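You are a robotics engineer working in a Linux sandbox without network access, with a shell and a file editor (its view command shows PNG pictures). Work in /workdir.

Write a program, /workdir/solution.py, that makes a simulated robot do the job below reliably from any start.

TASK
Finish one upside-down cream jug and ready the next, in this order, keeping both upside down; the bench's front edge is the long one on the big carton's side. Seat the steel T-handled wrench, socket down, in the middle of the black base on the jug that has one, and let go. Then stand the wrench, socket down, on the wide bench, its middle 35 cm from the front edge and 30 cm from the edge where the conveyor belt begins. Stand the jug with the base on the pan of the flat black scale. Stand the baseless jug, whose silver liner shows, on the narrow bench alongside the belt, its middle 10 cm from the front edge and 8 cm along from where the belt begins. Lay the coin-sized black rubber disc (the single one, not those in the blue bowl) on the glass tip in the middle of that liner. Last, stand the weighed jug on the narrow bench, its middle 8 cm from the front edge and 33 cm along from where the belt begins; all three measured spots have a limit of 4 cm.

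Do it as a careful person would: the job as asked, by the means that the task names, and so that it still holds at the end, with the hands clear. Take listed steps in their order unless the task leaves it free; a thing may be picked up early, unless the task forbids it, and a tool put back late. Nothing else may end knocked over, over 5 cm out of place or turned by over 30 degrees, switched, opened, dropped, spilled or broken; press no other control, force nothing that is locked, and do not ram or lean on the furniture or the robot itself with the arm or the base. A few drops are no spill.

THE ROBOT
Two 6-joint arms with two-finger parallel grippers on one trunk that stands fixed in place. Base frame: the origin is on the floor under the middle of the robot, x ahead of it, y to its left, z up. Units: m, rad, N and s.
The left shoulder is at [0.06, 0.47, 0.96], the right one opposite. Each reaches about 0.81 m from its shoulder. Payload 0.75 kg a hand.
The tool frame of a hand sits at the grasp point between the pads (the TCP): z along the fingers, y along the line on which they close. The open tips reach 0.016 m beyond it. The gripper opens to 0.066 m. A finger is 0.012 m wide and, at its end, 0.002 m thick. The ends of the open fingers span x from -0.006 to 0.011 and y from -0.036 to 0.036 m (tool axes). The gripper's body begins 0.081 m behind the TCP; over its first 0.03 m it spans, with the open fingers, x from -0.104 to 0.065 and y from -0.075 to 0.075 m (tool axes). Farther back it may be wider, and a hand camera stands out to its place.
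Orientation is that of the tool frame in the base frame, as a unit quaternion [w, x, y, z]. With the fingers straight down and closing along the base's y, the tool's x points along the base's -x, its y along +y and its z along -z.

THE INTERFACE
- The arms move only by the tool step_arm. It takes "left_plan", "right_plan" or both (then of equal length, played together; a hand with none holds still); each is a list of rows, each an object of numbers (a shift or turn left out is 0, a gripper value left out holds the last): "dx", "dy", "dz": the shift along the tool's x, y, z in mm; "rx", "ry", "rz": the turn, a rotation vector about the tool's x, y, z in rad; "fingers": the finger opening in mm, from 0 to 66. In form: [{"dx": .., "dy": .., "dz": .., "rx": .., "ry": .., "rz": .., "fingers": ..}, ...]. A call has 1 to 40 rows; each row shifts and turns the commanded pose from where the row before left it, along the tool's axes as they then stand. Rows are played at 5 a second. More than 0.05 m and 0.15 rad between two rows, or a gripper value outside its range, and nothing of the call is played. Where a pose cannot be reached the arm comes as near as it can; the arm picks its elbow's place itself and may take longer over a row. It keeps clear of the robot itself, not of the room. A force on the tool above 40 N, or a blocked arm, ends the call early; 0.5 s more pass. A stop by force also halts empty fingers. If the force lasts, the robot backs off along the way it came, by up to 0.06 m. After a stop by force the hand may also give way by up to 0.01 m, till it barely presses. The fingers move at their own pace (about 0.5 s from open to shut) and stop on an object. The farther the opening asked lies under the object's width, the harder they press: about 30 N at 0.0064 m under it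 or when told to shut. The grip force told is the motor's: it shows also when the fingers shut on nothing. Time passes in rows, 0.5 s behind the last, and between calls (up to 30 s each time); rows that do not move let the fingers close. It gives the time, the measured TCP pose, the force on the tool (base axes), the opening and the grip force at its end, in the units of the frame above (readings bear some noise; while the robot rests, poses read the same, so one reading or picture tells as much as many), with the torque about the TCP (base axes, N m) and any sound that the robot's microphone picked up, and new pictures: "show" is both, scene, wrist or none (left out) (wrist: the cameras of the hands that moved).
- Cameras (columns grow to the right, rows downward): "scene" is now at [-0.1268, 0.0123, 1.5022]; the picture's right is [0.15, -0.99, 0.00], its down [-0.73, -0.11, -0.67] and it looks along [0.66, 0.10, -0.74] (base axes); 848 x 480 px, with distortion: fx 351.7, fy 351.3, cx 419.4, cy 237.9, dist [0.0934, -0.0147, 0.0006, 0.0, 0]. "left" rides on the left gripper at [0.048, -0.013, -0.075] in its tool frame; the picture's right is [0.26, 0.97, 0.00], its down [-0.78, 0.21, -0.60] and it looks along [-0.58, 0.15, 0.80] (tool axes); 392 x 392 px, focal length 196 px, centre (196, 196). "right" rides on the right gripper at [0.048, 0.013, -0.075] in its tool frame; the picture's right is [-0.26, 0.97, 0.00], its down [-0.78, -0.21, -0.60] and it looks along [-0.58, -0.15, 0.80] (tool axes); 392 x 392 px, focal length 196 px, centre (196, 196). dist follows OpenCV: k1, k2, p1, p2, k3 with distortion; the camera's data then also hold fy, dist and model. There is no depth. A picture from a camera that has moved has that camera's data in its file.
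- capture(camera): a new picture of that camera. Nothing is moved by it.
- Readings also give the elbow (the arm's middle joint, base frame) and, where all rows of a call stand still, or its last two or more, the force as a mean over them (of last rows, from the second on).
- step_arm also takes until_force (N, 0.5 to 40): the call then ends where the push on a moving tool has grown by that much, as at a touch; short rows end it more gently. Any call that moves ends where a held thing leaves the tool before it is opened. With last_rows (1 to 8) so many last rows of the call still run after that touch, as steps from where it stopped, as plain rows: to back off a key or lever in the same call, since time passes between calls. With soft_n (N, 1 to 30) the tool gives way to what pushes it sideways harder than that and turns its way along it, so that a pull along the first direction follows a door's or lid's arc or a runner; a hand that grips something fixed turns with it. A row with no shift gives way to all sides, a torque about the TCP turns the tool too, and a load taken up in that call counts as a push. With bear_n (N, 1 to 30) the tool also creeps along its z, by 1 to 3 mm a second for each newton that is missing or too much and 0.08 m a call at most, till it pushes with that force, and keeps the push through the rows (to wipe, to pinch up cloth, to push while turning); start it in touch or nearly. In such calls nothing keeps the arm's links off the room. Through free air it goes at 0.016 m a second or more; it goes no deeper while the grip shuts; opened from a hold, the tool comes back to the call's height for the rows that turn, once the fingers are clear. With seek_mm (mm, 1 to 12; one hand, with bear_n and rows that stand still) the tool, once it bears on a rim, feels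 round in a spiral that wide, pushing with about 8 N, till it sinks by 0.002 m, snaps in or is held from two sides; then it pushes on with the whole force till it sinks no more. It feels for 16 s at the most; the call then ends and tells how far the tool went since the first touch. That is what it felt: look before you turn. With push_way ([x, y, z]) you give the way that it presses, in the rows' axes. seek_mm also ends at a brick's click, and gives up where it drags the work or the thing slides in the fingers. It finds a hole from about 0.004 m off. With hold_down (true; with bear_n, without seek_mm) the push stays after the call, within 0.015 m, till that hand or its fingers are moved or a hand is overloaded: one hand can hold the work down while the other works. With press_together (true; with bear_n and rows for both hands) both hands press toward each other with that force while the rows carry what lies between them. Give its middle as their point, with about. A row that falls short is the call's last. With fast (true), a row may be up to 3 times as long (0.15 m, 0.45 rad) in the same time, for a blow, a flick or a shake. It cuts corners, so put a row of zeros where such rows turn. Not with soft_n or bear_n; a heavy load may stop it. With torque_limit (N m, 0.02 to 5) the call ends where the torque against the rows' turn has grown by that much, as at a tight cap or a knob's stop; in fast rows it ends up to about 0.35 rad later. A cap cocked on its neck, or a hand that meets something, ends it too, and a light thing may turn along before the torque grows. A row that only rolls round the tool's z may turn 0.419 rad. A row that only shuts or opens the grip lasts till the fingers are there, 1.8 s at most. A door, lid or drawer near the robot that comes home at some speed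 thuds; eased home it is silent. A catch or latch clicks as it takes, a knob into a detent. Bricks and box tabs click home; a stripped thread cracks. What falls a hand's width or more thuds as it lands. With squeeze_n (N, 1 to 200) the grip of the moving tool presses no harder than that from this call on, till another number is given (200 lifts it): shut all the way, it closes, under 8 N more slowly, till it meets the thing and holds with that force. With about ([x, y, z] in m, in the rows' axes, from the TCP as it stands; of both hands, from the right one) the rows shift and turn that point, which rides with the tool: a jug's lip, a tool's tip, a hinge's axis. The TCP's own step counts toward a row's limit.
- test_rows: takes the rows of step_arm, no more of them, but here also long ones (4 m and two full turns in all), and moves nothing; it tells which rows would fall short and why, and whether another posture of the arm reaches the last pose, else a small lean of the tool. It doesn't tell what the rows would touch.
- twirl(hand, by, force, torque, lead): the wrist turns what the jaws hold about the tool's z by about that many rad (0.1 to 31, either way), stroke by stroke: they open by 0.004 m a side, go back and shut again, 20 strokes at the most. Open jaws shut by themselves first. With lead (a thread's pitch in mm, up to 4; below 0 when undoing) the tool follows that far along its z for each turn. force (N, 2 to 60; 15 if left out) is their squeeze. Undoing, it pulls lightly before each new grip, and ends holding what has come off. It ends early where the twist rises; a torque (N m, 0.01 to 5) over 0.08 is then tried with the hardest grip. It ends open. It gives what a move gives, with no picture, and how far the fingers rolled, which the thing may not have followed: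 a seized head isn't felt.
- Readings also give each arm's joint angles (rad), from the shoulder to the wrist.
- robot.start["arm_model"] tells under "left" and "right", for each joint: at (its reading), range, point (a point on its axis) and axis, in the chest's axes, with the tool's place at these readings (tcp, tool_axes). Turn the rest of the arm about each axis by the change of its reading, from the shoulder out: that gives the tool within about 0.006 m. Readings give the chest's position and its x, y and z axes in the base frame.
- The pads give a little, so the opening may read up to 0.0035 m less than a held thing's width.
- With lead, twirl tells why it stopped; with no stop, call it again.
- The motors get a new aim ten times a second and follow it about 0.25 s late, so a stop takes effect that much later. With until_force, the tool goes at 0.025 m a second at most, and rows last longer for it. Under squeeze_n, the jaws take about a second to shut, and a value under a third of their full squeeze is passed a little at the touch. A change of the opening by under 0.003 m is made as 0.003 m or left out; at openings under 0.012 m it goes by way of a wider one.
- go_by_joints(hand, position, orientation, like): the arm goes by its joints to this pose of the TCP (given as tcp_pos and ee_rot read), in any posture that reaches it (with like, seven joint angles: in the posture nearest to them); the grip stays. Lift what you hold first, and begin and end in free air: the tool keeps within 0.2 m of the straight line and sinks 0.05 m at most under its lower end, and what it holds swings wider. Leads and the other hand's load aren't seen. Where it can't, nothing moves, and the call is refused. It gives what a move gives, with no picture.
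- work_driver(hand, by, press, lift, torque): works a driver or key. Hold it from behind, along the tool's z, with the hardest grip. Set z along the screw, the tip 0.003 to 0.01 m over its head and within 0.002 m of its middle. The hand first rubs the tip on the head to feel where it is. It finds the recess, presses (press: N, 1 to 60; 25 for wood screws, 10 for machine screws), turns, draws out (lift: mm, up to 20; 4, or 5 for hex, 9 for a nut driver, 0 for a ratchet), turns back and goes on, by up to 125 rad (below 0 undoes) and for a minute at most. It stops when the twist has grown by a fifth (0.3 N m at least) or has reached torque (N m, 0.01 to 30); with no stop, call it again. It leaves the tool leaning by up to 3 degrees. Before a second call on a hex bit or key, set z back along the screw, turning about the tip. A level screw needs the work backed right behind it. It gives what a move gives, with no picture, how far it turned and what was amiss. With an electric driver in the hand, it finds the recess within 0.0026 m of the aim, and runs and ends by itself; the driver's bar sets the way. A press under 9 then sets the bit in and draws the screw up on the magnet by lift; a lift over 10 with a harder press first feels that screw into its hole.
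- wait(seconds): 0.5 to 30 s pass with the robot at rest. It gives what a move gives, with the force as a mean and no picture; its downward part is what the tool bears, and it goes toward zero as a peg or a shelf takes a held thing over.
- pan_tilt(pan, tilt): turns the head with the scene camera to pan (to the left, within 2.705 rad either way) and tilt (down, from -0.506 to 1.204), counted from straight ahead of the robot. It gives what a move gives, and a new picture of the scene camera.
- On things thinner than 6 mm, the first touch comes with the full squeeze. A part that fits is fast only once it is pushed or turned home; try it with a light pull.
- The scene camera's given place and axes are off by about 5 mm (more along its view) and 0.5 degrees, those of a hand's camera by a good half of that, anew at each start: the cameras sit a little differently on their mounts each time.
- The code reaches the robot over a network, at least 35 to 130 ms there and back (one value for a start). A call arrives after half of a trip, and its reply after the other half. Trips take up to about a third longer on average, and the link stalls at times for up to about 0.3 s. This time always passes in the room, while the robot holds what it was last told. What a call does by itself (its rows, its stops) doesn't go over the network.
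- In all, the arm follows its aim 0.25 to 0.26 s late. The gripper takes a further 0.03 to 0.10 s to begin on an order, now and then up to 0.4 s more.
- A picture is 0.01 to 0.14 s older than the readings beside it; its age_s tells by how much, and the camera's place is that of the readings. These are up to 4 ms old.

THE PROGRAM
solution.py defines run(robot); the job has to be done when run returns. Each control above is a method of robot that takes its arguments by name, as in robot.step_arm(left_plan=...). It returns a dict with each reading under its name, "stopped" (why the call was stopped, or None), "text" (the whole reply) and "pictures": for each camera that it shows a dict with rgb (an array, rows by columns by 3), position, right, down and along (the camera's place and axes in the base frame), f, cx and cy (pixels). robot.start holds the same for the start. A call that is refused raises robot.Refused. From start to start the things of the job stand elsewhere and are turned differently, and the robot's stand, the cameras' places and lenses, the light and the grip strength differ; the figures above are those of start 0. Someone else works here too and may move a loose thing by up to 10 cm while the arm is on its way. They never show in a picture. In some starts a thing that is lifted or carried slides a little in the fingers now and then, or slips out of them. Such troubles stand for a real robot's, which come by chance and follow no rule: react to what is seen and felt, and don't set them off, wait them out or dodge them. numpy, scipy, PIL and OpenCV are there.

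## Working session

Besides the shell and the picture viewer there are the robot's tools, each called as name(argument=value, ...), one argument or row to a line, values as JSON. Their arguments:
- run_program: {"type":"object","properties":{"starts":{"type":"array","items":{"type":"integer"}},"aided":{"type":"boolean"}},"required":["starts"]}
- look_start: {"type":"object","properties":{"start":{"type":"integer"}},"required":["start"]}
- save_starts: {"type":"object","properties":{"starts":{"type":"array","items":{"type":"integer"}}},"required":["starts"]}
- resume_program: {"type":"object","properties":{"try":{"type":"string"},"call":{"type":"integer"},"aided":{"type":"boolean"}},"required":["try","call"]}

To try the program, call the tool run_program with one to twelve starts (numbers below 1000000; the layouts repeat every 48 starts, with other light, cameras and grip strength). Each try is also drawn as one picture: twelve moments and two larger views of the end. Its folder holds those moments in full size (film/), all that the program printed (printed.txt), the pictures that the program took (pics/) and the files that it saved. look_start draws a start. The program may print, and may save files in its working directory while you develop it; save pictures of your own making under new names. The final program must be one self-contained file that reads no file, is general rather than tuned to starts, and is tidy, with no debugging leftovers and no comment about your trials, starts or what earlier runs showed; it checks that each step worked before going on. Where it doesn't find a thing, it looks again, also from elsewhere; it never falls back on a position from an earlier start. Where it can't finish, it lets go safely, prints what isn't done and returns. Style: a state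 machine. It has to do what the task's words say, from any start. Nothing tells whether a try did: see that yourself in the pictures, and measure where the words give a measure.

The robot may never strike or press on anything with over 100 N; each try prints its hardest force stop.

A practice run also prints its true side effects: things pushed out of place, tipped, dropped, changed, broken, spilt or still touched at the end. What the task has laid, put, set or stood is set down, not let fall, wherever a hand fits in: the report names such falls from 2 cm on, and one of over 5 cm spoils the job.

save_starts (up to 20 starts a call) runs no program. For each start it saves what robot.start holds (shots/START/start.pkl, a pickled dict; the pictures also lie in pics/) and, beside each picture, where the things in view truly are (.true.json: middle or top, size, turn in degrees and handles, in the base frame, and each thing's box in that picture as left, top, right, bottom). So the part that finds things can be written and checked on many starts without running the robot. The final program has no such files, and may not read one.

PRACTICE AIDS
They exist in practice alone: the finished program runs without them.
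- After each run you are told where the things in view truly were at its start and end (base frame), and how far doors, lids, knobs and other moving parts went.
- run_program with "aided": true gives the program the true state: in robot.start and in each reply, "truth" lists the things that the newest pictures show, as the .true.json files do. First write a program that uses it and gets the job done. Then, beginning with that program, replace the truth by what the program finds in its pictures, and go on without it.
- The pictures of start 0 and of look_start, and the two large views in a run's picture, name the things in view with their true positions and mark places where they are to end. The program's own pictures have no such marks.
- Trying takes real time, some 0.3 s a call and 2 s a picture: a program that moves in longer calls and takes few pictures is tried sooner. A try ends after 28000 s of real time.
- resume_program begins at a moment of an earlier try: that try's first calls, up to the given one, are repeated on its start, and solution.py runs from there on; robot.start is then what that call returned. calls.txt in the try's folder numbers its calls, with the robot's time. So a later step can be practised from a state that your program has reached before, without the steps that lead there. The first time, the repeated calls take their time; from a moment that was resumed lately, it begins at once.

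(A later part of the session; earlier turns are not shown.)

```bash
cd /workdir; cat src/p0*.py src/p1*.py
```

```text
"""Finishes one upside-down jug and readies the next, as a state machine.

The head camera finds the bench and the things. A hand's own camera then measures each thing
against the fingers before it is taken, and every step is checked before the next one begins.
"""
from copy import copy
from typing import NamedTuple

import cv2
import numpy as np
from scipy.spatial.transform import Rotation

# ---------------------------------------------------------------- geometry

AHEAD, LEFT, UP = np.eye(3)


class Trouble(Exception):
    """A step did not work; the state machine looks again and retries."""


def unit(v):
    return v / np.maximum(np.linalg.norm(v, axis=-1, keepdims=True), 1e-12)


def length(v):
    return np.linalg.norm(v, axis=-1)


def wrap(angle, period=2 * np.pi):
    return (angle + period / 2) % period - period / 2


def turn(vector):
    return cv2.Rodrigues(np.asarray(vector, float))[0]


def turn_of(R):
    return Rotation.from_matrix(R).as_rotvec()


def heading(angle):
    return np.stack([np.cos(angle), np.sin(angle), np.zeros_like(angle, float)], -1)


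def bearing(v):
    return np.arctan2(v[1], v[0])


def grid(*axes):
    return np.stack(np.meshgrid(*axes, indexing="ij"), -1).reshape(-1, len(axes))


class Pose(NamedTuple):
    p: np.ndarray
    R: np.ndarray

    def __matmul__(self, other):
        return Pose(self.p + self.R @ other.p, self.R @ other.R)

    def inverse(self):
        return Pose(-self.R.T @ self.p, self.R.T)

    def put(self, points):
        return points @ self.R.T + self.p

    def local(self, points):
        return (points - self.p) @ self.R

    def shifted(self, by):
        return Pose(self.p + by, self.R)

    def turned(self, by, about):
        R = turn(by)
        return Pose(about + R @ (self.p - about), R @ self.R)

    def yaw(self):
        return bearing(self.R[:, 0])

    def tilt(self):
        """The turn that has taken the z axis away from the vertical."""
        return unit(np.cross(UP, self.R[:, 2])) * np.arccos(np.clip(self.R[2, 2], -1, 1))


def upright(p, yaw=0.0):
    return Pose(np.array(p, float), turn(yaw * UP))


def fingers_down(p, yaw, lean):
    """Fingers down, leaning forward toward the heading yaw and closing across it; the camera is behind."""
    return Pose(np.array(p, float), turn(yaw * UP) @ turn((np.pi - lean) * LEFT))


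# ---------------------------------------------------------------- the things' shapes
# An outline is a table of rows: point, tangent, outward direction, and how the logarithms of red,
# green and blue change on the way out.

CREAM, BRIGHT, DARK, ANY = (-1.2, 0.0, 0.9), (-0.6, -0.4, 0.0), (0.3, 0.7, 0.0), (0.0, 0.0, 0.0)
ON_GREEN = (-0.6, 1.0, 0.0)
NO_OUTLINE = np.zeros((0, 12))


def rows_of(points, tangents, outward, contrast):
    return np.hstack([np.broadcast_to(part, (len(points), np.shape(part)[-1]))
                      for part in (points, tangents, outward, contrast)])


def circle(radius, z, count, contrast):
    out = heading(np.linspace(0, 2 * np.pi, count, endpoint=False))
    return rows_of(radius * out + z * UP, np.cross(UP, out), out, contrast)


def segment(a, b, outward, count, contrast):
    return rows_of(np.linspace(a, b, count), unit(np.subtract(b, a)), outward, contrast)


def rectangle(middle, half_x, half_y, rounding, count, contrast):
    sides = [(s * AHEAD, half_x, LEFT * (half_y - rounding)) for s in (1, -1)]
    sides += [(s * LEFT, half_y, AHEAD * (half_x - rounding)) for s in (1, -1)]
    return np.vstack([segment(middle + out * half - span, middle + out * half + span, out, count, contrast)
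                      for out, half, span in sides])


def flanks(z, radius, eye, contrast):
    """The two side lines of an upright body of revolution, as seen from the eye."""
    slope = np.gradient(radius, z)
    cosine = (radius + slope * (eye[2] - z)) / length(eye[:2])
    keep = np.tile(np.abs(cosine) < 0.97, 2)
    half = np.arccos(np.clip(cosine, -1, 1))
    out = heading(bearing(eye) + np.r_[half, -half])
    points = np.tile(radius, 2)[:, None] * out + np.tile(z, 2)[:, None] * UP
    normal = out - np.tile(slope, 2)[:, None] * UP
    return rows_of(points, unit(np.cross(normal, eye - points)), normal, contrast)[keep]


def tube(path, half_width, half_depth, eye, contrast):
    """The two side lines of a bar whose path lies in the x-z plane; its width lies along y."""
    along = unit(np.gradient(path, axis=0))
    across, out = np.cross(along, LEFT), unit(np.cross(along, eye - path))
    wide, deep = half_width * out[:, 1:2], half_depth * (out * across).sum(1, keepdims=True)
    reach = (half_width * wide * LEFT + half_depth * deep * across) / np.hypot(wide, deep)
    return np.vstack([rows_of(path + s * reach, along, s * out, contrast) for s in (1, -1)])


def ball(middle, radius, toward, eye, contrast):
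    """The outline of the half of a ball that lies toward a given way."""
    sight = unit(eye - middle)
    first = unit(toward - sight * (toward @ sight))
    angles = np.linspace(-1.3, 1.3, 9)[:, None]
    out = np.cos(angles) * first + np.sin(angles) * np.cross(sight, first)
    return rows_of(middle + radius * out, np.cross(sight, out), out, contrast)


def cylinder_gap(points, radius, low, high):
    side, end = length(points[..., :2]) - radius, np.maximum(points[..., 2] - high, low - points[..., 2])
    return np.where((side > 0) & (end > 0), np.hypot(side, end), np.maximum(side, end))


class Shape:
    """A thing in its own frame: the origin is under its axis, on what it stands on."""

    top = 0.0                  # height of the part that is seen best
    symmetry = 2 * np.pi       # the turn after which it looks the same
    middle = np.zeros(3)       # the point that is put on a measured spot
    least_share = 0.45         # of its outline in view that must lie on edges of the picture
    least_count = 35           # of such points

    def flare(self, eye):
        """By how much a thin bright rim seems wider on each side."""
        return 0.003 * min(length(eye - self.top * UP), 0.4)

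    def dense(self, count, eye):
        """The number of points on a line: more of them from close by, where only a part is in view."""
        return int(count * np.clip(0.3 / length(eye - self.top * UP), 1, 2.5))

    def round_outline(self, eye):
        return NO_OUTLINE

    def turning_outline(self, eye):
        return NO_OUTLINE

    def hulls(self, eye):
        """Sets of points whose hulls together cover it."""
        return [self.round_outline(eye)[:, :3], self.turning_outline(eye)[:, :3]]

    def gap(self, points):
        """Distance to the surface, below zero inside."""
        return np.ones(points.shape[:-1])

    def room(self, points):
        """The same, for keeping clear of it."""
        return self.gap(points)

    def has_colour(self, view, pose):
        return True

    def outline(self, eye, round_part=True, turning_part=True):
        """The rows that the thing does not hide itself."""
        rows = np.vstack([self.round_outline(eye) if round_part else NO_OUTLINE,
                          self.turning_outline(eye) if turning_part else NO_OUTLINE])
        steps = np.minimum(length(eye - rows[:, :3]), 0.25)[:, None] * np.linspace(0.1, 1, 36) ** 2
        sight = rows[:, None, :3] + unit(eye - rows[:, :3])[:, None] * steps[..., None]
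        return rows[self.gap(sight).min(1, initial=1) > -0.0006]


class Jug(Shape):
    """Upside down, with its handle toward x and its spout opposite."""

    top = 0.242
    middle = 0.0125 * AHEAD    # halfway between the axis and the middle with the handle counted in
    RIM, BORE = 0.0745, 0.0724
    HEIGHTS = np.array([0.02, 0.06, 0.11, 0.16, 0.20, 0.242])
    RADII = np.array([0.0475, 0.059, 0.0705, 0.075, 0.0765, 0.076])
    HANDLE = np.array([[0.086, 0, 0.197], [0.100, 0, 0.190], [0.111, 0, 0.170], [0.118, 0, 0.140], [0.122, 0, 0.110],
                       [0.120, 0, 0.080], [0.113, 0, 0.051], [0.104, 0, 0.037], [0.082, 0, 0.035]])
    HANDLE_SIZE = np.array([0.0114, 0.0057])
    SPOUT = np.array([[-0.050, 0, 0.028], [-0.060, 0, 0.015]])
    SPOUT_SIZE = 0.017

    def radius(self, z):
        return np.interp(z, self.HEIGHTS, self.RADII)

    def round_outline(self, eye):
        z = np.linspace(0.03, 0.232, 22)
        wall = np.interp(length(eye[:2]), [0.07, 0.12], [0.0, 0.0013])    # from the side, the wall shows past the rim
        rim = circle(self.RIM + wall + self.flare(eye), self.top, self.dense(60, eye), CREAM)
        return np.vstack([flanks(z, self.radius(z), eye, CREAM), rim[rim[:, 6:9] @ eye < self.RIM]])

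    def handle(self, eye):
        path = np.vstack([np.linspace(a, b, 3, endpoint=False) for a, b in zip(self.HANDLE, self.HANDLE[1:])])
        return tube(path, *self.HANDLE_SIZE, eye, CREAM)

    def spout(self, eye):
        return np.vstack([tube(np.linspace(*self.SPOUT, 5), self.SPOUT_SIZE, self.SPOUT_SIZE, eye, CREAM),
                          ball(self.SPOUT[1], self.SPOUT_SIZE, unit(self.SPOUT[1] - self.SPOUT[0]), eye, CREAM)])

    def turning_outline(self, eye):
        """Handle and spout, less what runs along the body's outline; before the body they are cream on cream."""
        rows = np.vstack([self.handle(eye), self.spout(eye)])
        sight = rows[:, None, :3] + unit(eye - rows[:, :3])[:, None] * np.linspace(-0.2, 0.25, 46)[:, None]
        passes = Jug.gap(self, sight).min(1)
        rows[passes < 0, 9:] = ANY
        return rows[np.abs(passes) > 0.006]

    def hulls(self, eye):
        return [part(eye)[:, :3] for part in (self.round_outline, self.handle, self.spout)]

    def gap(self, points):
        return cylinder_gap(points, self.radius(points[..., 2]) - 0.0005, 0.0, self.top)

    def room(self, points):
        return np.minimum(self.gap(points), length(points[..., None, :] - self.HANDLE).min(-1) - 0.015)

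    def skin(self):
        rings = [circle(radius, z, 20, ANY)[:, :3] for radius, z in zip(self.RADII, self.HEIGHTS)]
        return np.vstack(rings + [self.HANDLE + 0.008 * AHEAD])

    def darkness(self, view, pose):
        """How much darker the top's middle is than the body."""
        eye = pose.local(view.pose.p)
        body = circle(0.074, self.top, 40, ANY)[:, :3]
        if length(eye[:2]) > 0.2:
            body = 0.075 * heading(bearing(eye) + np.linspace(-0.8, 0.8, 15)) + 0.2 * UP
        return view.colour(pose.put(body))[0] - view.colour(pose.put(circle(0.052, self.top, 40, ANY)[:, :3]))[0]


class BasedJug(Jug):
    RING, RECESS, CROWN, FLOOR = 0.060, 0.0363, 0.2535, 0.244
    LUG_HALF, LUG_TOP = 0.0019, 0.2528

    def round_outline(self, eye):
        return np.vstack([super().round_outline(eye), circle(self.RECESS, self.CROWN, self.dense(32, eye), ANY),
                          circle(self.BORE - self.flare(eye), self.top, self.dense(70, eye), DARK)])

    def turning_outline(self, eye):
        lugs = [segment(0.0285 * out + side, 0.0345 * out + side, side - self.LUG_TOP * UP, 5, BRIGHT)
                for out in heading(np.arange(4) * np.pi / 2)
                for side in np.outer([1, -1], self.LUG_HALF * np.cross(UP, out)) + self.LUG_TOP * UP]
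        return np.vstack([super().turning_outline(eye), *lugs[:8 * (length(eye - self.top * UP) < 0.3)]])

    def gap(self, points):
        return np.minimum(super().gap(points), cylinder_gap(points, self.RING, 0.2, self.CROWN - 0.001))

    def has_colour(self, view, pose):
        return self.darkness(view, pose) > 0.4


class BaselessJug(Jug):
    TIP = 0.223

    def round_outline(self, eye):
        bore = circle(self.BORE - self.flare(eye), self.top, self.dense(40, eye), ANY)
        return np.vstack([super().round_outline(eye), bore])

    def has_colour(self, view, pose):
        return self.darkness(view, pose) < 0.9


class Wrench(Shape):
    """Socket down, with its rod along x."""

    top = 0.059
    symmetry = np.pi
    OUTER, INNER, RIM_HEIGHT, ROD_HEIGHT, ROD_RADIUS, ROD_HALF = 0.035, 0.0324, 0.059, 0.0663, 0.0054, 0.11

    def round_outline(self, eye):
        count, z = self.dense(40, eye), np.linspace(0.006, 0.05, self.dense(8, eye))
        return np.vstack([circle(self.OUTER + self.flare(eye), self.RIM_HEIGHT, count, BRIGHT),
                          circle(self.INNER - self.flare(eye), self.RIM_HEIGHT, count, DARK),
                          flanks(z, np.full(len(z), self.OUTER), eye, ANY), circle(self.OUTER, 0.0, count, ANY)])

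    def rod(self, count):
        return np.linspace(-1, 1, count)[:, None] * (self.ROD_HALF - 0.004) * AHEAD + self.ROD_HEIGHT * UP

    def turning_outline(self, eye):
        return tube(self.rod(self.dense(36, eye)), self.ROD_RADIUS, self.ROD_RADIUS, eye, ANY)

    def hulls(self, eye):
        rod = self.rod(23)[:, None] + np.roll(circle(self.ROD_RADIUS, 0.0, 8, ANY)[:, :3], 1, 1)
        return [self.round_outline(eye)[:, :3], rod.reshape(-1, 3)]

    def gap(self, points):
        on_rod = np.clip(points[..., :1], -self.ROD_HALF, self.ROD_HALF) * AHEAD + self.ROD_HEIGHT * UP
        return np.minimum(cylinder_gap(points, self.OUTER, 0.0, self.top), length(points - on_rod) - self.ROD_RADIUS)

    def skin(self):
        return np.vstack([self.rod(11)] + [circle(self.OUTER, z, 12, ANY)[:, :3] for z in (0.0, self.top)])


class Disc(Shape):
    top = 0.002
    symmetry = 0.0
    least_share, least_count = 0.7, 12
    RADIUS, EDGE = 0.0145, 0.002

    def round_outline(self, eye):
        return circle(self.RADIUS, self.EDGE, 32, DARK)

    def skin(self):
        return circle(self.RADIUS, 0.0, 6, ANY)[:, :3]

    def has_colour(self, view, pose):
        """Black and not green, with brighter things all round it."""
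        own = view.colour(pose.put(np.vstack([circle(r, self.top, 16, ANY)[:, :3] for r in (0.005, 0.01)])))
        around = view.colours(pose.put(np.vstack([circle(r, 0.0, 24, ANY)[:, :3] for r in (0.021, 0.03)])))
        return len(around) > 15 and np.mean(around[:, 1] > own[1] + 0.3) > 0.75 and own[1] - own[0] < 0.25


class Stack(Shape):
    """The tall pile of spare bases, which the hands must keep off."""

    top = 0.19
    symmetry = 0.0
    RADIUS = 0.072

    def round_outline(self, eye):
        rim = circle(self.RADIUS, self.top, 40, DARK)
        return np.vstack([flanks(np.linspace(0.01, 0.18, 20), np.full(20, self.RADIUS), eye, DARK),
                          rim[rim[:, 6:9] @ eye < self.RADIUS], circle(self.RADIUS, 0.0, 40, DARK)])

    def gap(self, points):
        return cylinder_gap(points, self.RADIUS, 0.0, self.top)


class Scale(Shape):
    """Its display lies toward -y."""

    top = 0.018
    middle = np.array([0.0, 0.018, 0.0])
    HALF = np.array([0.085, 0.11])
    DISPLAY = np.array([0.016, -0.087, 0.019, 0.0135])

    def turning_outline(self, eye):
        return np.vstack([rectangle(self.top * UP, *self.HALF, 0.015, 20, ON_GREEN),
                          rectangle(np.r_[self.DISPLAY[:2], self.top], *self.DISPLAY[2:], 0.003, 4, BRIGHT)])


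class Bench(Shape):
    """The origin is where the front edge meets the line at which the belt begins; x points inward."""

    least_share = 0.4
    WHITE, GREY = (1.0, -0.3, 0.0), (-0.9, 1.0, 0.0)

    def turning_outline(self, eye):
        return np.vstack([segment((0.012, -0.5, 0), (0.012, 0.5, 0), -AHEAD, 50, self.WHITE),
                          segment((0.0, -0.5, 0), (0.0, 0.5, 0), -AHEAD, 25, BRIGHT),
                          segment((0.42, 0.0, 0), (0.9, 0.0, 0), LEFT, 35, self.GREY),
                          segment((0.42, -0.016, 0), (0.9, -0.016, 0), -LEFT, 35, self.GREY),
                          segment((0.346, -0.2, 0), (0.346, -0.01, 0), -AHEAD, 12, BRIGHT),
                          segment((0.391, -0.2, 0), (0.391, -0.025, 0), AHEAD, 12, BRIGHT)])


class Fingers(Shape):
    """In the tool's frame. The y of a point on a finger is counted from its pad."""

    EDGES = np.array([[[0.0, -0.2, 18.1], [-20.7, 5.5, -37.5]],
                      [[7.9, 0.8, 17.9], [12.2, 10.4, -3.5]],
                      [[5.8, 0.2, 15.6], [2.2, 0.1, 15.4]]]) / 1000
    BLADE = np.array([[8, -0.5, 16], [0, -0.5, 16], [8, 2.5, 16], [0, 2.5, 16], [15.5, 17, -18], [13, 2, -18],
                      [-25, 6, -48], [-25, 30, -48], [15, 25, -40], [15, 4, -40]]) / 1000
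    KNUCKLE = np.array([[x, y, z] for x, z in ((-22, -50), (-22, -70), (20, -32), (27, -42), (27, -70))
                        for y in (4, 60)]) / 1000

    def __init__(self, opening):
        self.opening = opening

    def both(self, points):
        return [(points + self.opening / 2 * LEFT) * [1, side, 1] for side in (1, -1)]

    def turning_outline(self, eye):
        return np.vstack([segment(*edge, out, count, DARK) for edges, side in zip(self.both(self.EDGES), (1, -1))
                          for edge, out, count in zip(edges, (-side * LEFT, side * LEFT + UP, UP), (30, 16, 6))])

    def hulls(self, eye):
        return self.both(self.BLADE) + self.both(self.KNUCKLE)
```

```bash
cd /workdir; cat src/p2*.py
```

```text
# ---------------------------------------------------------------- seeing

def camera_of(picture):
    u, _, vt = np.linalg.svd(np.array([picture["right"], picture["down"], picture["along"]], float).T)
    return Pose(np.array(picture["position"], float), u @ vt)


class View:
    """A picture with its camera, whose axes are the picture's right, its down and the line of sight."""

    def __init__(self, picture, pose=None):
        self.pose = pose or camera_of(picture)
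        self.focal = np.array([picture["f"], picture.get("fy", picture["f"])], float)
        self.centre = np.array([picture["cx"], picture["cy"]], float) - 0.5
        self.distortion = np.array(picture.get("dist", np.zeros(5)), float)
        self.rgb = picture["rgb"]
        self.image = np.log(cv2.GaussianBlur(picture["rgb"].astype(np.float32), (0, 0), 0.7) + 12)
        soft = cv2.GaussianBlur(self.image, (0, 0), 1.1)
        self.slopes = [cv2.Sobel(soft, cv2.CV_32F, *way, scale=0.125) for way in ((1, 0), (0, 1))]
        self.free = np.pad(np.ones(np.subtract(self.image.shape[:2], 6), np.uint8), 3)

    def project(self, points):
        q = self.pose.local(points)
        depth = np.maximum(q[..., 2], 1e-3)
        x, y = q[..., 0] / depth, q[..., 1] / depth
        if self.distortion.any():
            k1, k2, p1, p2, k3 = self.distortion
            r2 = np.minimum(x * x + y * y, 3.0)
            g = 1 + r2 * (k1 + r2 * (k2 + r2 * k3))
            x, y = x * g + 2 * p1 * x * y + p2 * (r2 + 2 * x * x), y * g + p1 * (r2 + 2 * y * y) + 2 * p2 * x * y
        return np.stack([x, y], -1) * self.focal + self.centre

    def sample(self, image, pixels):
        flat = np.clip(pixels, -1e4, 1e4).astype(np.float32).reshape(-1, 2)
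        sheet = np.pad(flat, ((0, 512 - len(flat) % 512), (0, 0))).reshape(-1, 512, 2)
        values = cv2.remap(image, sheet, None, cv2.INTER_LINEAR).reshape((-1,) + image.shape[2:])
        return values[:len(flat)].reshape(pixels.shape[:-1] + image.shape[2:])

    def sees(self, pixels):
        return self.sample(self.free, pixels) > 0

    def colours(self, points):
        """Logarithms of red, green and blue at those of the points that are in view."""
        pixels = self.project(points)
        return self.sample(self.image, pixels)[self.sees(pixels)]

    def colour(self, points):
        values = self.colours(points)
        return np.median(values, 0) if len(values) else np.full(3, np.nan)

    def hide(self, points):
        """Takes the hull of the points out of the part of the picture that is looked at."""
        points = points[self.pose.local(points)[:, 2] > 0.004]
        if len(points) > 2:
            hull = cv2.convexHull(np.clip(self.project(points), -3000, 3000).round().astype(np.int32))
            cv2.fillPoly(self.free, [hull], 0)
            cv2.polylines(self.free, [hull], True, 0, 4)

    def without(self, *things):
        """This view less what the given (shape, pose) pairs cover."""
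        view = copy(self)
        view.free = self.free.copy()
        for shape, pose in things:
            for points in shape.hulls(pose.local(self.pose.p)):
                view.hide(pose.put(points))
        return view

    def lay(self, rows, pose):
        """Pixels of an outline, and its outward normals in the picture."""
        points = pose.put(rows[:, :3])
        pixels = self.project(points)
        along = self.project(points + 1e-4 * rows[:, 3:6] @ pose.R.T) - pixels
        outward = self.project(points + 1e-4 * rows[:, 6:9] @ pose.R.T) - pixels
        normals = unit(along[:, ::-1] * [1, -1])
        return pixels, normals * np.where((normals * outward).sum(1) < 0, -1, 1)[:, None]

    def match(self, rows, pose, shifts):
        """For each shift of the pose, a score for the outline's points lying on slopes of their kind."""
        normals = self.lay(rows, pose)[1]
        pixels = self.project(pose.put(rows[:, :3]) + shifts[:, None])
        right, down = (self.sample(slope, pixels) for slope in self.slopes)
        across = step_of(right * normals[:, :1] + down * normals[:, 1:], rows[:, 9:])
        along = step_of(right * normals[:, 1:] - down * normals[:, :1], rows[:, 9:])
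        return ((np.clip((across - np.abs(along)) / 0.04, -0.3, 1) - 0.25) * self.sees(pixels)).sum(1)

    def edges(self, pixels, normals, contrast, reach):
        """How far along each normal the best edge of its kind lies, and how much it is to be trusted."""
        steps = np.arange(-reach - 1, reach + 1.01, 0.5)
        at = pixels[:, None] + normals[:, None] * steps[:, None]
        values, seen = self.sample(self.image, at), self.sees(at)
        slope = step_of(values[:, 2:] - values[:, :-2], contrast[:, None]) * (seen[:, 2:] & seen[:, :-2])
        before, here, after, offsets = slope[:, :-2], slope[:, 1:-1], slope[:, 2:], steps[2:-2]
        peaks = np.where((here >= after) & (here > before) & seen[:, 4:] & seen[:, :-4], np.maximum(here, 0), 0)
        best = np.argmax(np.sqrt(peaks) * (1 - 0.5 * (offsets / reach) ** 2), 1)
        a, b, c, peak = (part[np.arange(len(pixels)), best] for part in (before, here, after, peaks))
        between = np.clip(0.25 * (a - c) / np.minimum(a - 2 * b + c, -1e-6), -0.5, 0.5)
        return offsets[best] + between, np.clip(peak / 0.04 - 0.5, 0, 1) * self.sees(pixels)


def step_of(change, contrast):
    """The size of a change of colour, counted with its sign where a kind of contrast is expected."""
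    signed, size = np.einsum("...i,...i", change, contrast), np.sqrt(np.einsum("...i,...i", change, change))
    return np.where(contrast.any(-1), signed, 0.5 * size)


class Sighting(NamedTuple):
    pose: Pose
    share: float    # of the outline in view that lies on edges
    count: int      # points of the outline that lie on edges

    def merit(self):
        """Points on edges count for a sighting, the other points in view against it."""
        return self.count * (1.6 - 0.6 / max(self.share, 0.01))


def fit(view, shape, pose, spread, expected=None, reaches=(6, 4, 2.5, 2, 1.5)):
    """Moves the pose till the outline lies on the picture's edges.

    spread: how far it may lie from the expected pose, as shifts of the shape's top and as turns."""
    expected, spread, top = expected or pose, np.array(spread, float), shape.top * UP
    for reach in reaches:
        rows = shape.outline(pose.local(view.pose.p))
        pixels, normals = view.lay(rows, pose)
        offsets, trust = view.edges(pixels, normals, rows[:, 9:], reach)
        targets = pixels + normals * offsets[:, None]
        for _ in range(3):
            points, pivot = pose.put(rows[:, :3]), pose.put(top)
            pixels = view.project(points)
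            miss = ((targets - pixels) * normals).sum(1)
            pull = np.stack([((view.project(points + 1e-5 * e) - pixels) * normals).sum(1) * 1e5 for e in np.eye(3)], 1)
            J = np.hstack([pull, np.cross(points - pivot, pull)]) * spread
            weight = trust / (1 + (miss / max(0.5, reach / 4)) ** 2)
            off = np.r_[pivot - expected.put(top), turn_of(pose.R @ expected.R.T)] / spread
            step = spread * np.linalg.solve(J.T @ (J * weight[:, None]) + np.eye(6), J.T @ (weight * miss) - off)
            pose = pose.turned(step[3:], pivot).shifted(step[:3])
    count = int(((trust > 0.5) & (np.abs(miss) < 0.9)).sum())
    return Sighting(pose, count / max(view.sees(pixels).sum(), 1), count)


def shows(view, shape, seen):
    return seen.share >= shape.least_share and seen.count >= shape.least_count and shape.has_colour(view, seen.pose)


def search(view, shape, near, extent, turns, most):
    """The poses that suit the picture best: up to extent (x, y, z) from near, turned by one of the turns."""
    step = 2.5 * length(near.put(shape.top * UP) - view.pose.p) / view.focal[0]
    tiles = np.ceil(np.array(extent[:2]) / 0.04).astype(int)
    half = np.r_[extent[:2] / tiles, extent[2]]
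    shifts = grid(*[np.linspace(-h, h, 2 * int(h / s + 0.5) + 1) * (h > s / 2) for h, s in zip(half, (step, step, 2 * step))])
    rough = []
    for middle in grid(*[h * np.arange(1 - n, n, 2) for h, n in zip(half, (*tiles, 1))]):
        pose = near.shifted(middle)
        scores = view.match(shape.outline(pose.local(view.pose.p), turning_part=False), pose, shifts)
        rough.append((scores.max(), pose, scores))
    found, is_round = [], len(shape.round_outline(AHEAD + UP)) > 0
    for best, pose, scores in sorted(rough, key=lambda tile: -tile[0])[:2 * most if is_round else None]:
        good = np.argsort(-scores)[:12 if is_round else None]
        for angle in turns:
            turned = pose.turned(angle * UP, pose.p)
            rows = shape.outline(turned.local(view.pose.p), round_part=False)
            total = scores[good] + view.match(rows, turned, shifts[good])
            found.append((total.max(), turned.shifted(shifts[good[total.argmax()]])))
    poses = []
    for _, pose in sorted(found, key=lambda item: -item[0]):
        if len(poses) < most and all(length(pose.p - other.p) > 3 * step or abs(wrap(pose.yaw() - other.yaw())) > 0.5
                                     for other in poses):
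            poses.append(pose)
    return poses


def find(view, shape, near, extent, spread, swing=0.12, most=3):
    """The best sighting of the shape up to extent from near and turned by up to swing, or None."""
    swing, best = min(swing, shape.symmetry / 2), None
    turns = np.linspace(-swing, swing, 2 * int(swing / (0.04 if swing < 0.5 else 0.09)) + 1)
    for pose in search(view, shape, near, np.array(extent, float), turns, most):
        expected = Pose(np.r_[pose.p[:2], near.p[2]], pose.R)
        seen = fit(view, shape, pose, spread, expected)
        if shows(view, shape, seen) and (not best or seen.merit() > best.merit()):
            best = seen
    return best


def find_held(view, shape, tool, last):
    """The best sighting of a thing that may have slid or swung between the pads since its last pose."""
    spread = [0.004, 0.004, 0.004, 0.06, 0.06, 0.015]
    unmoved = fit(view, shape, last, spread)
    if unmoved.share > 0.75:
        return unmoved
    shifts, tried = grid(np.linspace(-0.009, 0.009, 13), [0.0], np.linspace(-0.006, 0.012, 10)) @ tool.R.T, []
    level = unit(np.cross(tool.R[:, 1], UP))
    for swing, roll in grid(np.linspace(-0.24, 0.24, 9), np.linspace(-0.12, 0.12, 7)):
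        pose = last.turned(swing * tool.R[:, 1] + roll * level, tool.p)
        scores = view.match(shape.outline(pose.local(view.pose.p), turning_part=False), pose, shifts)
        tried.append((scores.max(), pose.shifted(shifts[scores.argmax()])))
    starts = [pose for _, pose in sorted(tried, key=lambda item: -item[0])[:10]]
    return max([unmoved] + [fit(view, shape, pose, spread) for pose in starts], key=Sighting.merit)


def measure_mount(pictures, stated, opening):
    """Where a hand's camera truly sits in the tool's frame, from the dark fingers in its pictures, or None."""
    view = View(dict(pictures[-1], rgb=np.max([picture["rgb"] for picture in pictures], 0)), stated)
    fingers, home = Fingers(opening), upright(np.zeros(3))
    rows, shifts = fingers.turning_outline(None), grid(*[np.arange(-10, 11) / 1000] * 3)
    rows = rows[rows[:, 2] > 0.0]
    grey, normals = cv2.GaussianBlur(view.image.mean(2), (0, 0), 1.3), view.lay(rows, home)[1]
    pixels = view.project(rows[:, :3] + shifts[:, None])
    outside = np.minimum(view.sample(grey, pixels + 2 * normals), view.sample(grey, pixels + 6 * normals))
    rough = home.shifted(shifts[(outside - view.sample(grey, pixels - 2 * normals)).sum(1).argmax()])
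    seen = fit(view, fingers, rough, [0.003] * 3 + [0.005] * 3, home, reaches=(3, 2.5, 2))
    return seen.pose.inverse() @ stated if seen.share > 0.7 else None
```

```bash
cd /workdir; cat src/p3*.py src/p4*.py
```

```text
# ---------------------------------------------------------------- the arms

SIDE = {"left": 1, "right": -1}
UPPER_ARM, UPPER_BEND, FOREARM, HAND = 0.30585, 0.196, 0.3, 0.1997
LIMITS = np.array([[-3.054, 3.054], [-1.815, 1.221], [0.035, 3.106], [-3.054, 3.054], [-1.832, 2.199], [-3.054, 3.054]])
WIDE_OPEN = 0.066
HIGH = 1.1                     # of the TCP, for travelling over the things


def rot_y(angle):
    c, s = np.cos(angle), np.sin(angle)
    return np.array([[c, 0, s], [0, 1, 0], [-s, 0, c]])


def rot_z(angle):
    c, s = np.cos(angle), np.sin(angle)
    return np.array([[c, -s, 0], [s, c, 0], [0, 0, 1]])


class Chain:
    """The kinematics of one arm."""

    def __init__(self, hand):
        self.shoulder = np.array([0.06, 0.47 * SIDE[hand], 0.96])
        self.mirror = np.where([1, 0, 0, 1, 0, 1], -SIDE[hand], 1.0)

    def links(self, q):
        """The elbow, the wrist and the tool's pose."""
        swivel, shoulder, elbow, roll, bend, spin = q * self.mirror
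        elbow_at = self.shoulder + UPPER_ARM * (rot_z(swivel) @ rot_y(shoulder + UPPER_BEND))[:, 2]
        forearm = rot_z(swivel) @ rot_y(shoulder + elbow)
        wrist_at = elbow_at + FOREARM * forearm[:, 2]
        R = forearm @ rot_z(roll) @ rot_y(bend) @ rot_z(spin)
        return elbow_at, wrist_at, Pose(wrist_at + HAND * R[:, 2], R)

    def forward(self, q):
        return self.links(q)[2]

    def inverse(self, pose, near=None):
        """Joint angles with the elbow up, or None beyond reach; near picks the wrist's posture."""
        wrist = pose.p - HAND * pose.R[:, 2] - self.shoulder
        d = length(wrist)
        if not 0.12 < d < UPPER_ARM + FOREARM - 0.002:
            return None
        swivel, slope = bearing(wrist), np.arctan2(length(wrist[:2]), wrist[2])
        shoulder = slope - np.arccos((UPPER_ARM ** 2 + d * d - FOREARM ** 2) / (2 * UPPER_ARM * d)) - UPPER_BEND
        pitch = slope + np.arccos((FOREARM ** 2 + d * d - UPPER_ARM ** 2) / (2 * FOREARM * d))
        M = (rot_z(swivel) @ rot_y(pitch)).T @ pose.R
        roll, bend, spin = bearing(M[:, 2]), np.arccos(np.clip(M[2, 2], -1, 1)), np.arctan2(M[2, 1], -M[2, 0])
        ways = np.array([[swivel, shoulder, pitch - shoulder, roll, bend, spin],
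                         [swivel, shoulder, pitch - shoulder, wrap(roll + np.pi), -bend, wrap(spin + np.pi)]]) * self.mirror
        if near is None:
            return min(ways, key=lambda q: abs(q[3]))
        ways[:, 3::2] = near[3::2] + wrap(ways[:, 3::2] - near[3::2])
        return min(ways, key=lambda q: np.abs(q - near).sum())


def margin(q):
    return -1.0 if q is None else min((q - LIMITS[:, 0]).min(), (LIMITS[:, 1] - q).min())


def eased(duration):
    t = np.linspace(0, 1, int(duration * 7.5) + 3)[1:]
    return t * t * (3 - 2 * t)


class Link:
    """The robot and its latest readings."""

    def __init__(self, robot):
        self.robot = robot
        self.now = dict(robot.start)

    def call(self, name, **arguments):
        try:
            reply = getattr(self.robot, name)(**arguments)
        except self.robot.Refused as refusal:
            raise Trouble(f"{name} was refused: {refusal}") from refusal
        self.now.update(reply)
        return reply


class Arm(Chain):
    """Moves one arm so that the tool, not only its command, follows a path.

    Each joint trails its command by a dead band of friction. The band's middle is learnt from the
    readings, and the command leads the joint by half the band. The tool's true axes differ from the
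    read ones by a skew, which is learnt from how upright things look to the hand's camera."""

    BODY = np.vstack([grid([-0.028, 0.028], np.linspace(-0.075, 0.075, 7), [-0.081, -0.112]),
                      grid([-0.104, -0.065], [-0.022, 0.022], [-0.095, -0.125]),
                      grid([0.062], [-0.026, 0.026], [-0.065, -0.095]),
                      grid([-0.03, 0.03], [-0.025, 0.025], [-0.15, -0.2])])

    def __init__(self, link, hand):
        super().__init__(hand)
        self.link, self.hand = link, hand
        self.aim = self.read_pose()
        self.sag = np.zeros(6)
        self.skew = np.eye(3)
        self.mount = None
        self.offset = np.zeros(3)  # where this hand finds things, less where the head finds them
        self.load = None           # what it holds

    def read(self, name):
        return self.link.now[f"{self.hand}_{name}"]

    def read_pose(self):
        w, x, y, z = self.read("ee_rot")
        return Pose(np.array(self.read("tcp_pos"), float), Rotation.from_quat([x, y, z, w]).as_matrix())

    def joints(self):
        return np.delete(np.array(self.read("joint angles"), float), 2)

    def width(self):
        return self.read("gripper_width")

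    def tool(self, q=None):
        pose = self.read_pose() if q is None else self.forward(q)
        return Pose(pose.p, pose.R @ self.skew)

    def solve(self, tool, near=None):
        return self.inverse(Pose(tool.p, tool.R @ self.skew.T), near)

    def strain(self, tool):
        """How awkward a pose is: near a joint's limit, at full stretch or with a straight wrist."""
        q = self.solve(tool)
        if margin(q) < 0.06:
            return np.inf
        stretch = length(self.links(q)[1] - self.shoulder)
        return (4 * max(0.3 - margin(q), 0) + 20 * max(stretch - 0.54, 0) + 200 * max(stretch - 0.585, 0)
                + 4 * max(0.3 - abs(q[4]), 0) * (0.3 + abs(q[3])) + 0.3 * q[3] ** 2 + 0.05 * q[5] ** 2)

    def level(self, thing):
        """Corrects the skew by a thing that is known to be upright, and gives that thing's corrected pose."""
        tool = self.tool()
        skew = turn_of(self.read_pose().R.T @ turn(-thing.tilt()) @ tool.R)
        self.skew = turn(skew * min(1.0, 0.12 / max(length(skew), 1e-6)))
        return self.tool() @ tool.inverse() @ thing

    def body(self, q):
        """Points on the hand and the forearm."""
        elbow, wrist, _ = self.links(q)
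        forearm = np.linspace(elbow, wrist, 7) - 0.035 * UP
        return np.vstack([self.tool(q).put(self.BODY), forearm])

    def friction(self, q):
        """Middle and half width of each joint's dead band."""
        _, wrist, tool = self.links(q)
        reach = length(((tool.p + wrist) / 2 - self.shoulder)[:2])
        middle = self.sag + np.array([0, -0.0067 + 0.0295 * reach, 0, 0, 0, 0])
        return middle, np.array([0.002, 0.002 + 0.039 * reach, 0.0055, 0.0025, 0.004, 0.003])

    def lag(self):
        q = self.joints()
        commanded = self.inverse(self.aim, q)
        return self.friction(q)[0] if commanded is None else np.clip(q - commanded, -0.08, 0.08)

    def send(self, poses, fingers=None, rest=0, **options):
        rows = []
        for pose in poses:
            step = self.aim.inverse() @ pose
            spin = turn_of(step.R)
            parts = int(max(length(step.p) / 0.045, length(spin) / 0.14)) + 1
            for k in range(parts):
                shift = turn(spin * k / parts).T @ step.p * 1000 / parts
                rows.append(dict(zip(("dx", "dy", "dz", "rx", "ry", "rz"), np.r_[shift, spin / parts].tolist())))
            self.aim = pose
        rows += [{"dx": 0.0} for _ in range(rest)]
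        if fingers is not None:
            rows[0]["fingers"] = float(fingers * 1000)
        for first in range(0, len(rows), 40):
            reply = self.link.call("step_arm", **{self.hand + "_plan": rows[first:first + 40]}, **options)
            if reply["stopped"]:
                self.aim = self.read_pose()
                raise Trouble(f"the {self.hand} arm was stopped: {reply['stopped']}")
        return reply

    def follow(self, path, **options):
        """Plays a list of joint angles, one a row."""
        before, lag = self.joints(), self.lag()
        q, way, poses = before, np.zeros(6), []
        for goal in path:
            moving = np.abs(goal - q) > 0.0015
            way, q = np.where(moving, np.sign(goal - q), way), np.where(moving, goal, q)
            middle, half = self.friction(goal)
            lag = np.where(way == 0, lag, middle - way * half)
            poses.append(self.forward(goal - lag))
        reply = self.send(poses, **options)
        if length(self.read_pose().p - self.aim.p) > 0.045:
            self.aim = self.read_pose()
            raise Trouble(f"the {self.hand} arm fell short")
        lag, (middle, half) = self.lag(), self.friction(path[-1])
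        slid = (self.joints() - before) * way > 0.004
        self.sag += 0.7 * (np.where(slid, lag + way * half, np.clip(middle, lag - half, lag + half)) - middle)
        return reply

    def straight(self, q, tools, speed):
        """Joint angles from q along straight lines through the tool poses, or None."""
        poses = [self.tool(q), *tools]
        legs = [(a, b.p - a.p, turn_of(a.R.T @ b.R)) for a, b in zip(poses, poses[1:])]
        ends = np.cumsum([max(length(shift), length(spin) / 5, 1e-4) / speed for _, shift, spin in legs])
        path = []
        for s in np.interp(eased(ends[-1]) * ends[-1], np.r_[0, ends], np.arange(len(legs) + 1)):
            k = min(int(s), len(legs) - 1)
            start, shift, spin = legs[k]
            before, q = q, self.solve(Pose(start.p + shift * (s - k), start.R @ turn(spin * (s - k))), q)
            if margin(q) < 0.01 or np.abs(q - before).max() > 0.5:
                return None
            path.append(q)
        return path

    def swung(self, q, goal, speed):
        """Joint angles from q to the goal's, each joint going evenly."""
        duration = np.max(np.abs(goal - q) * [0.5, 0.5, 0.4, 0.2, 0.25, 0.2]) / speed
        return [q + (goal - q) * s for s in eased(duration)]

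    def move(self, *tools, speed=0.12, **options):
        path = self.straight(self.joints(), tools, speed)
        if path is None:
            raise Trouble(f"the {self.hand} arm cannot reach {np.round(tools[-1].p, 2)}")
        return self.follow(path, **options)

    def settle(self, tool, within):
        for _ in range(4):
            miss = self.tool().inverse() @ tool
            if length(miss.p) < within and length(turn_of(miss.R)) < 10 * within:
                break
            self.move(tool, speed=0.04)

    def touch_down(self, press, most):
        """Sinks in small steps till the tool stays behind its command by press more than it did in the air."""
        start, least = self.aim.p[2], np.inf
        while start - self.aim.p[2] < most + press:
            behind = self.read_pose().p[2] - self.aim.p[2]
            least = min(least, behind)
            if behind - least > press:
                return True
            self.send([self.aim.shifted(-0.003 * UP)])
        return False

    def grip(self, opening, force=200):
        self.send([], fingers=opening, rest=6, squeeze_n=force)
        return self.width()

    def picture(self):
        return self.send([], rest=1, show="wrist")["pictures"].get(self.hand) or \
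            self.link.call("capture", camera=self.hand)["pictures"][self.hand]

    def look(self):
        picture, tool = self.picture(), self.tool()
        return View(picture, tool @ self.mount).without((Fingers(self.width()), tool))


# ---------------------------------------------------------------- ways of holding the things

class Hold(NamedTuple):
    tool: Pose       # in the thing's frame
    opening: float   # of the fingers on the way in and out
    widths: tuple    # least and most that they may read when shut on it
    cost: float
    force: float = 200.0


class Load(NamedTuple):
    name: str
    hold: Hold
    pose: Pose       # in the tool's frame
    origin: Pose     # where it was taken


def backed(tool, distance):
    return tool.shifted(-distance * tool.R[:, 2])


def pinch(point, yaw, lean):
    """Fingers down with the middle of their tips at the point."""
    tool = fingers_down(point, yaw, lean)
    return tool.shifted(-tool.R @ [0.004, 0.0, 0.016])


def wrench_holds():
    """On the rod: from above at its middle, or from the side next to the socket."""
    for yaw in (0.0, np.pi):
        for lean in (0.25, 0.35, 0.5):
            tool = fingers_down(Wrench.ROD_HEIGHT * UP, yaw, lean)
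            yield Hold(tool.shifted(-tool.R @ [0.002, 0.0, 0.002]), 0.034, (0.004, 0.012), 2 * abs(lean - 0.35))
        for side, slant, lean in grid([1, -1], np.linspace(-0.45, 0.45, 7), [0.8, 0.9, 1.0, 1.1, 1.2]):
            rod, z = heading(yaw), fingers_down(np.zeros(3), yaw + side * np.pi / 2 + slant, lean).R[:, 2]
            y = unit(np.cross(z, rod))
            tool = Pose(0.053 * rod + Wrench.ROD_HEIGHT * UP, np.column_stack([np.cross(y, z), y, z]))
            yield Hold(tool, 0.04, (0.004, 0.012), 2 + abs(slant) + 2 * abs(lean - 1.0))


def rim_holds(radius, depth, azimuths, opening, widths):
    """Across a ring or a wall, the fingers leaning along it."""
    for azimuth, side, lean in grid(azimuths, [1, -1], [0.0, 0.15, 0.3, 0.45, 0.6]):
        tool = pinch(radius * heading(azimuth) + depth * UP, azimuth + side * np.pi / 2, lean)
        yield Hold(tool, opening, widths, 3 * (lean - 0.15) ** 2)


def disc_holds():
    for yaw, lean in grid(np.arange(24) * np.pi / 12, [0.1, 0.25, 0.4, 0.55]):
        yield Hold(pinch(0.003 * UP, yaw, lean), 0.046, (0.007, 0.031), 3 * (lean - 0.2) ** 2, 12.0)


HOLDS = {
    "wrench": list(wrench_holds()),
    "based": list(rim_holds(0.048, BasedJug.FLOOR + 0.003, [np.pi / 4 + k * np.pi / 2 + d for k in range(4)
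                                                             for d in (-0.3, 0.0, 0.3)], 0.044, (0.017, 0.027))),
    "baseless": list(rim_holds(0.074, Jug.top - 0.03, np.arange(1, 16) * np.pi / 8, 0.036, (0.0012, 0.008))),
    "disc": list(disc_holds()),
}
```

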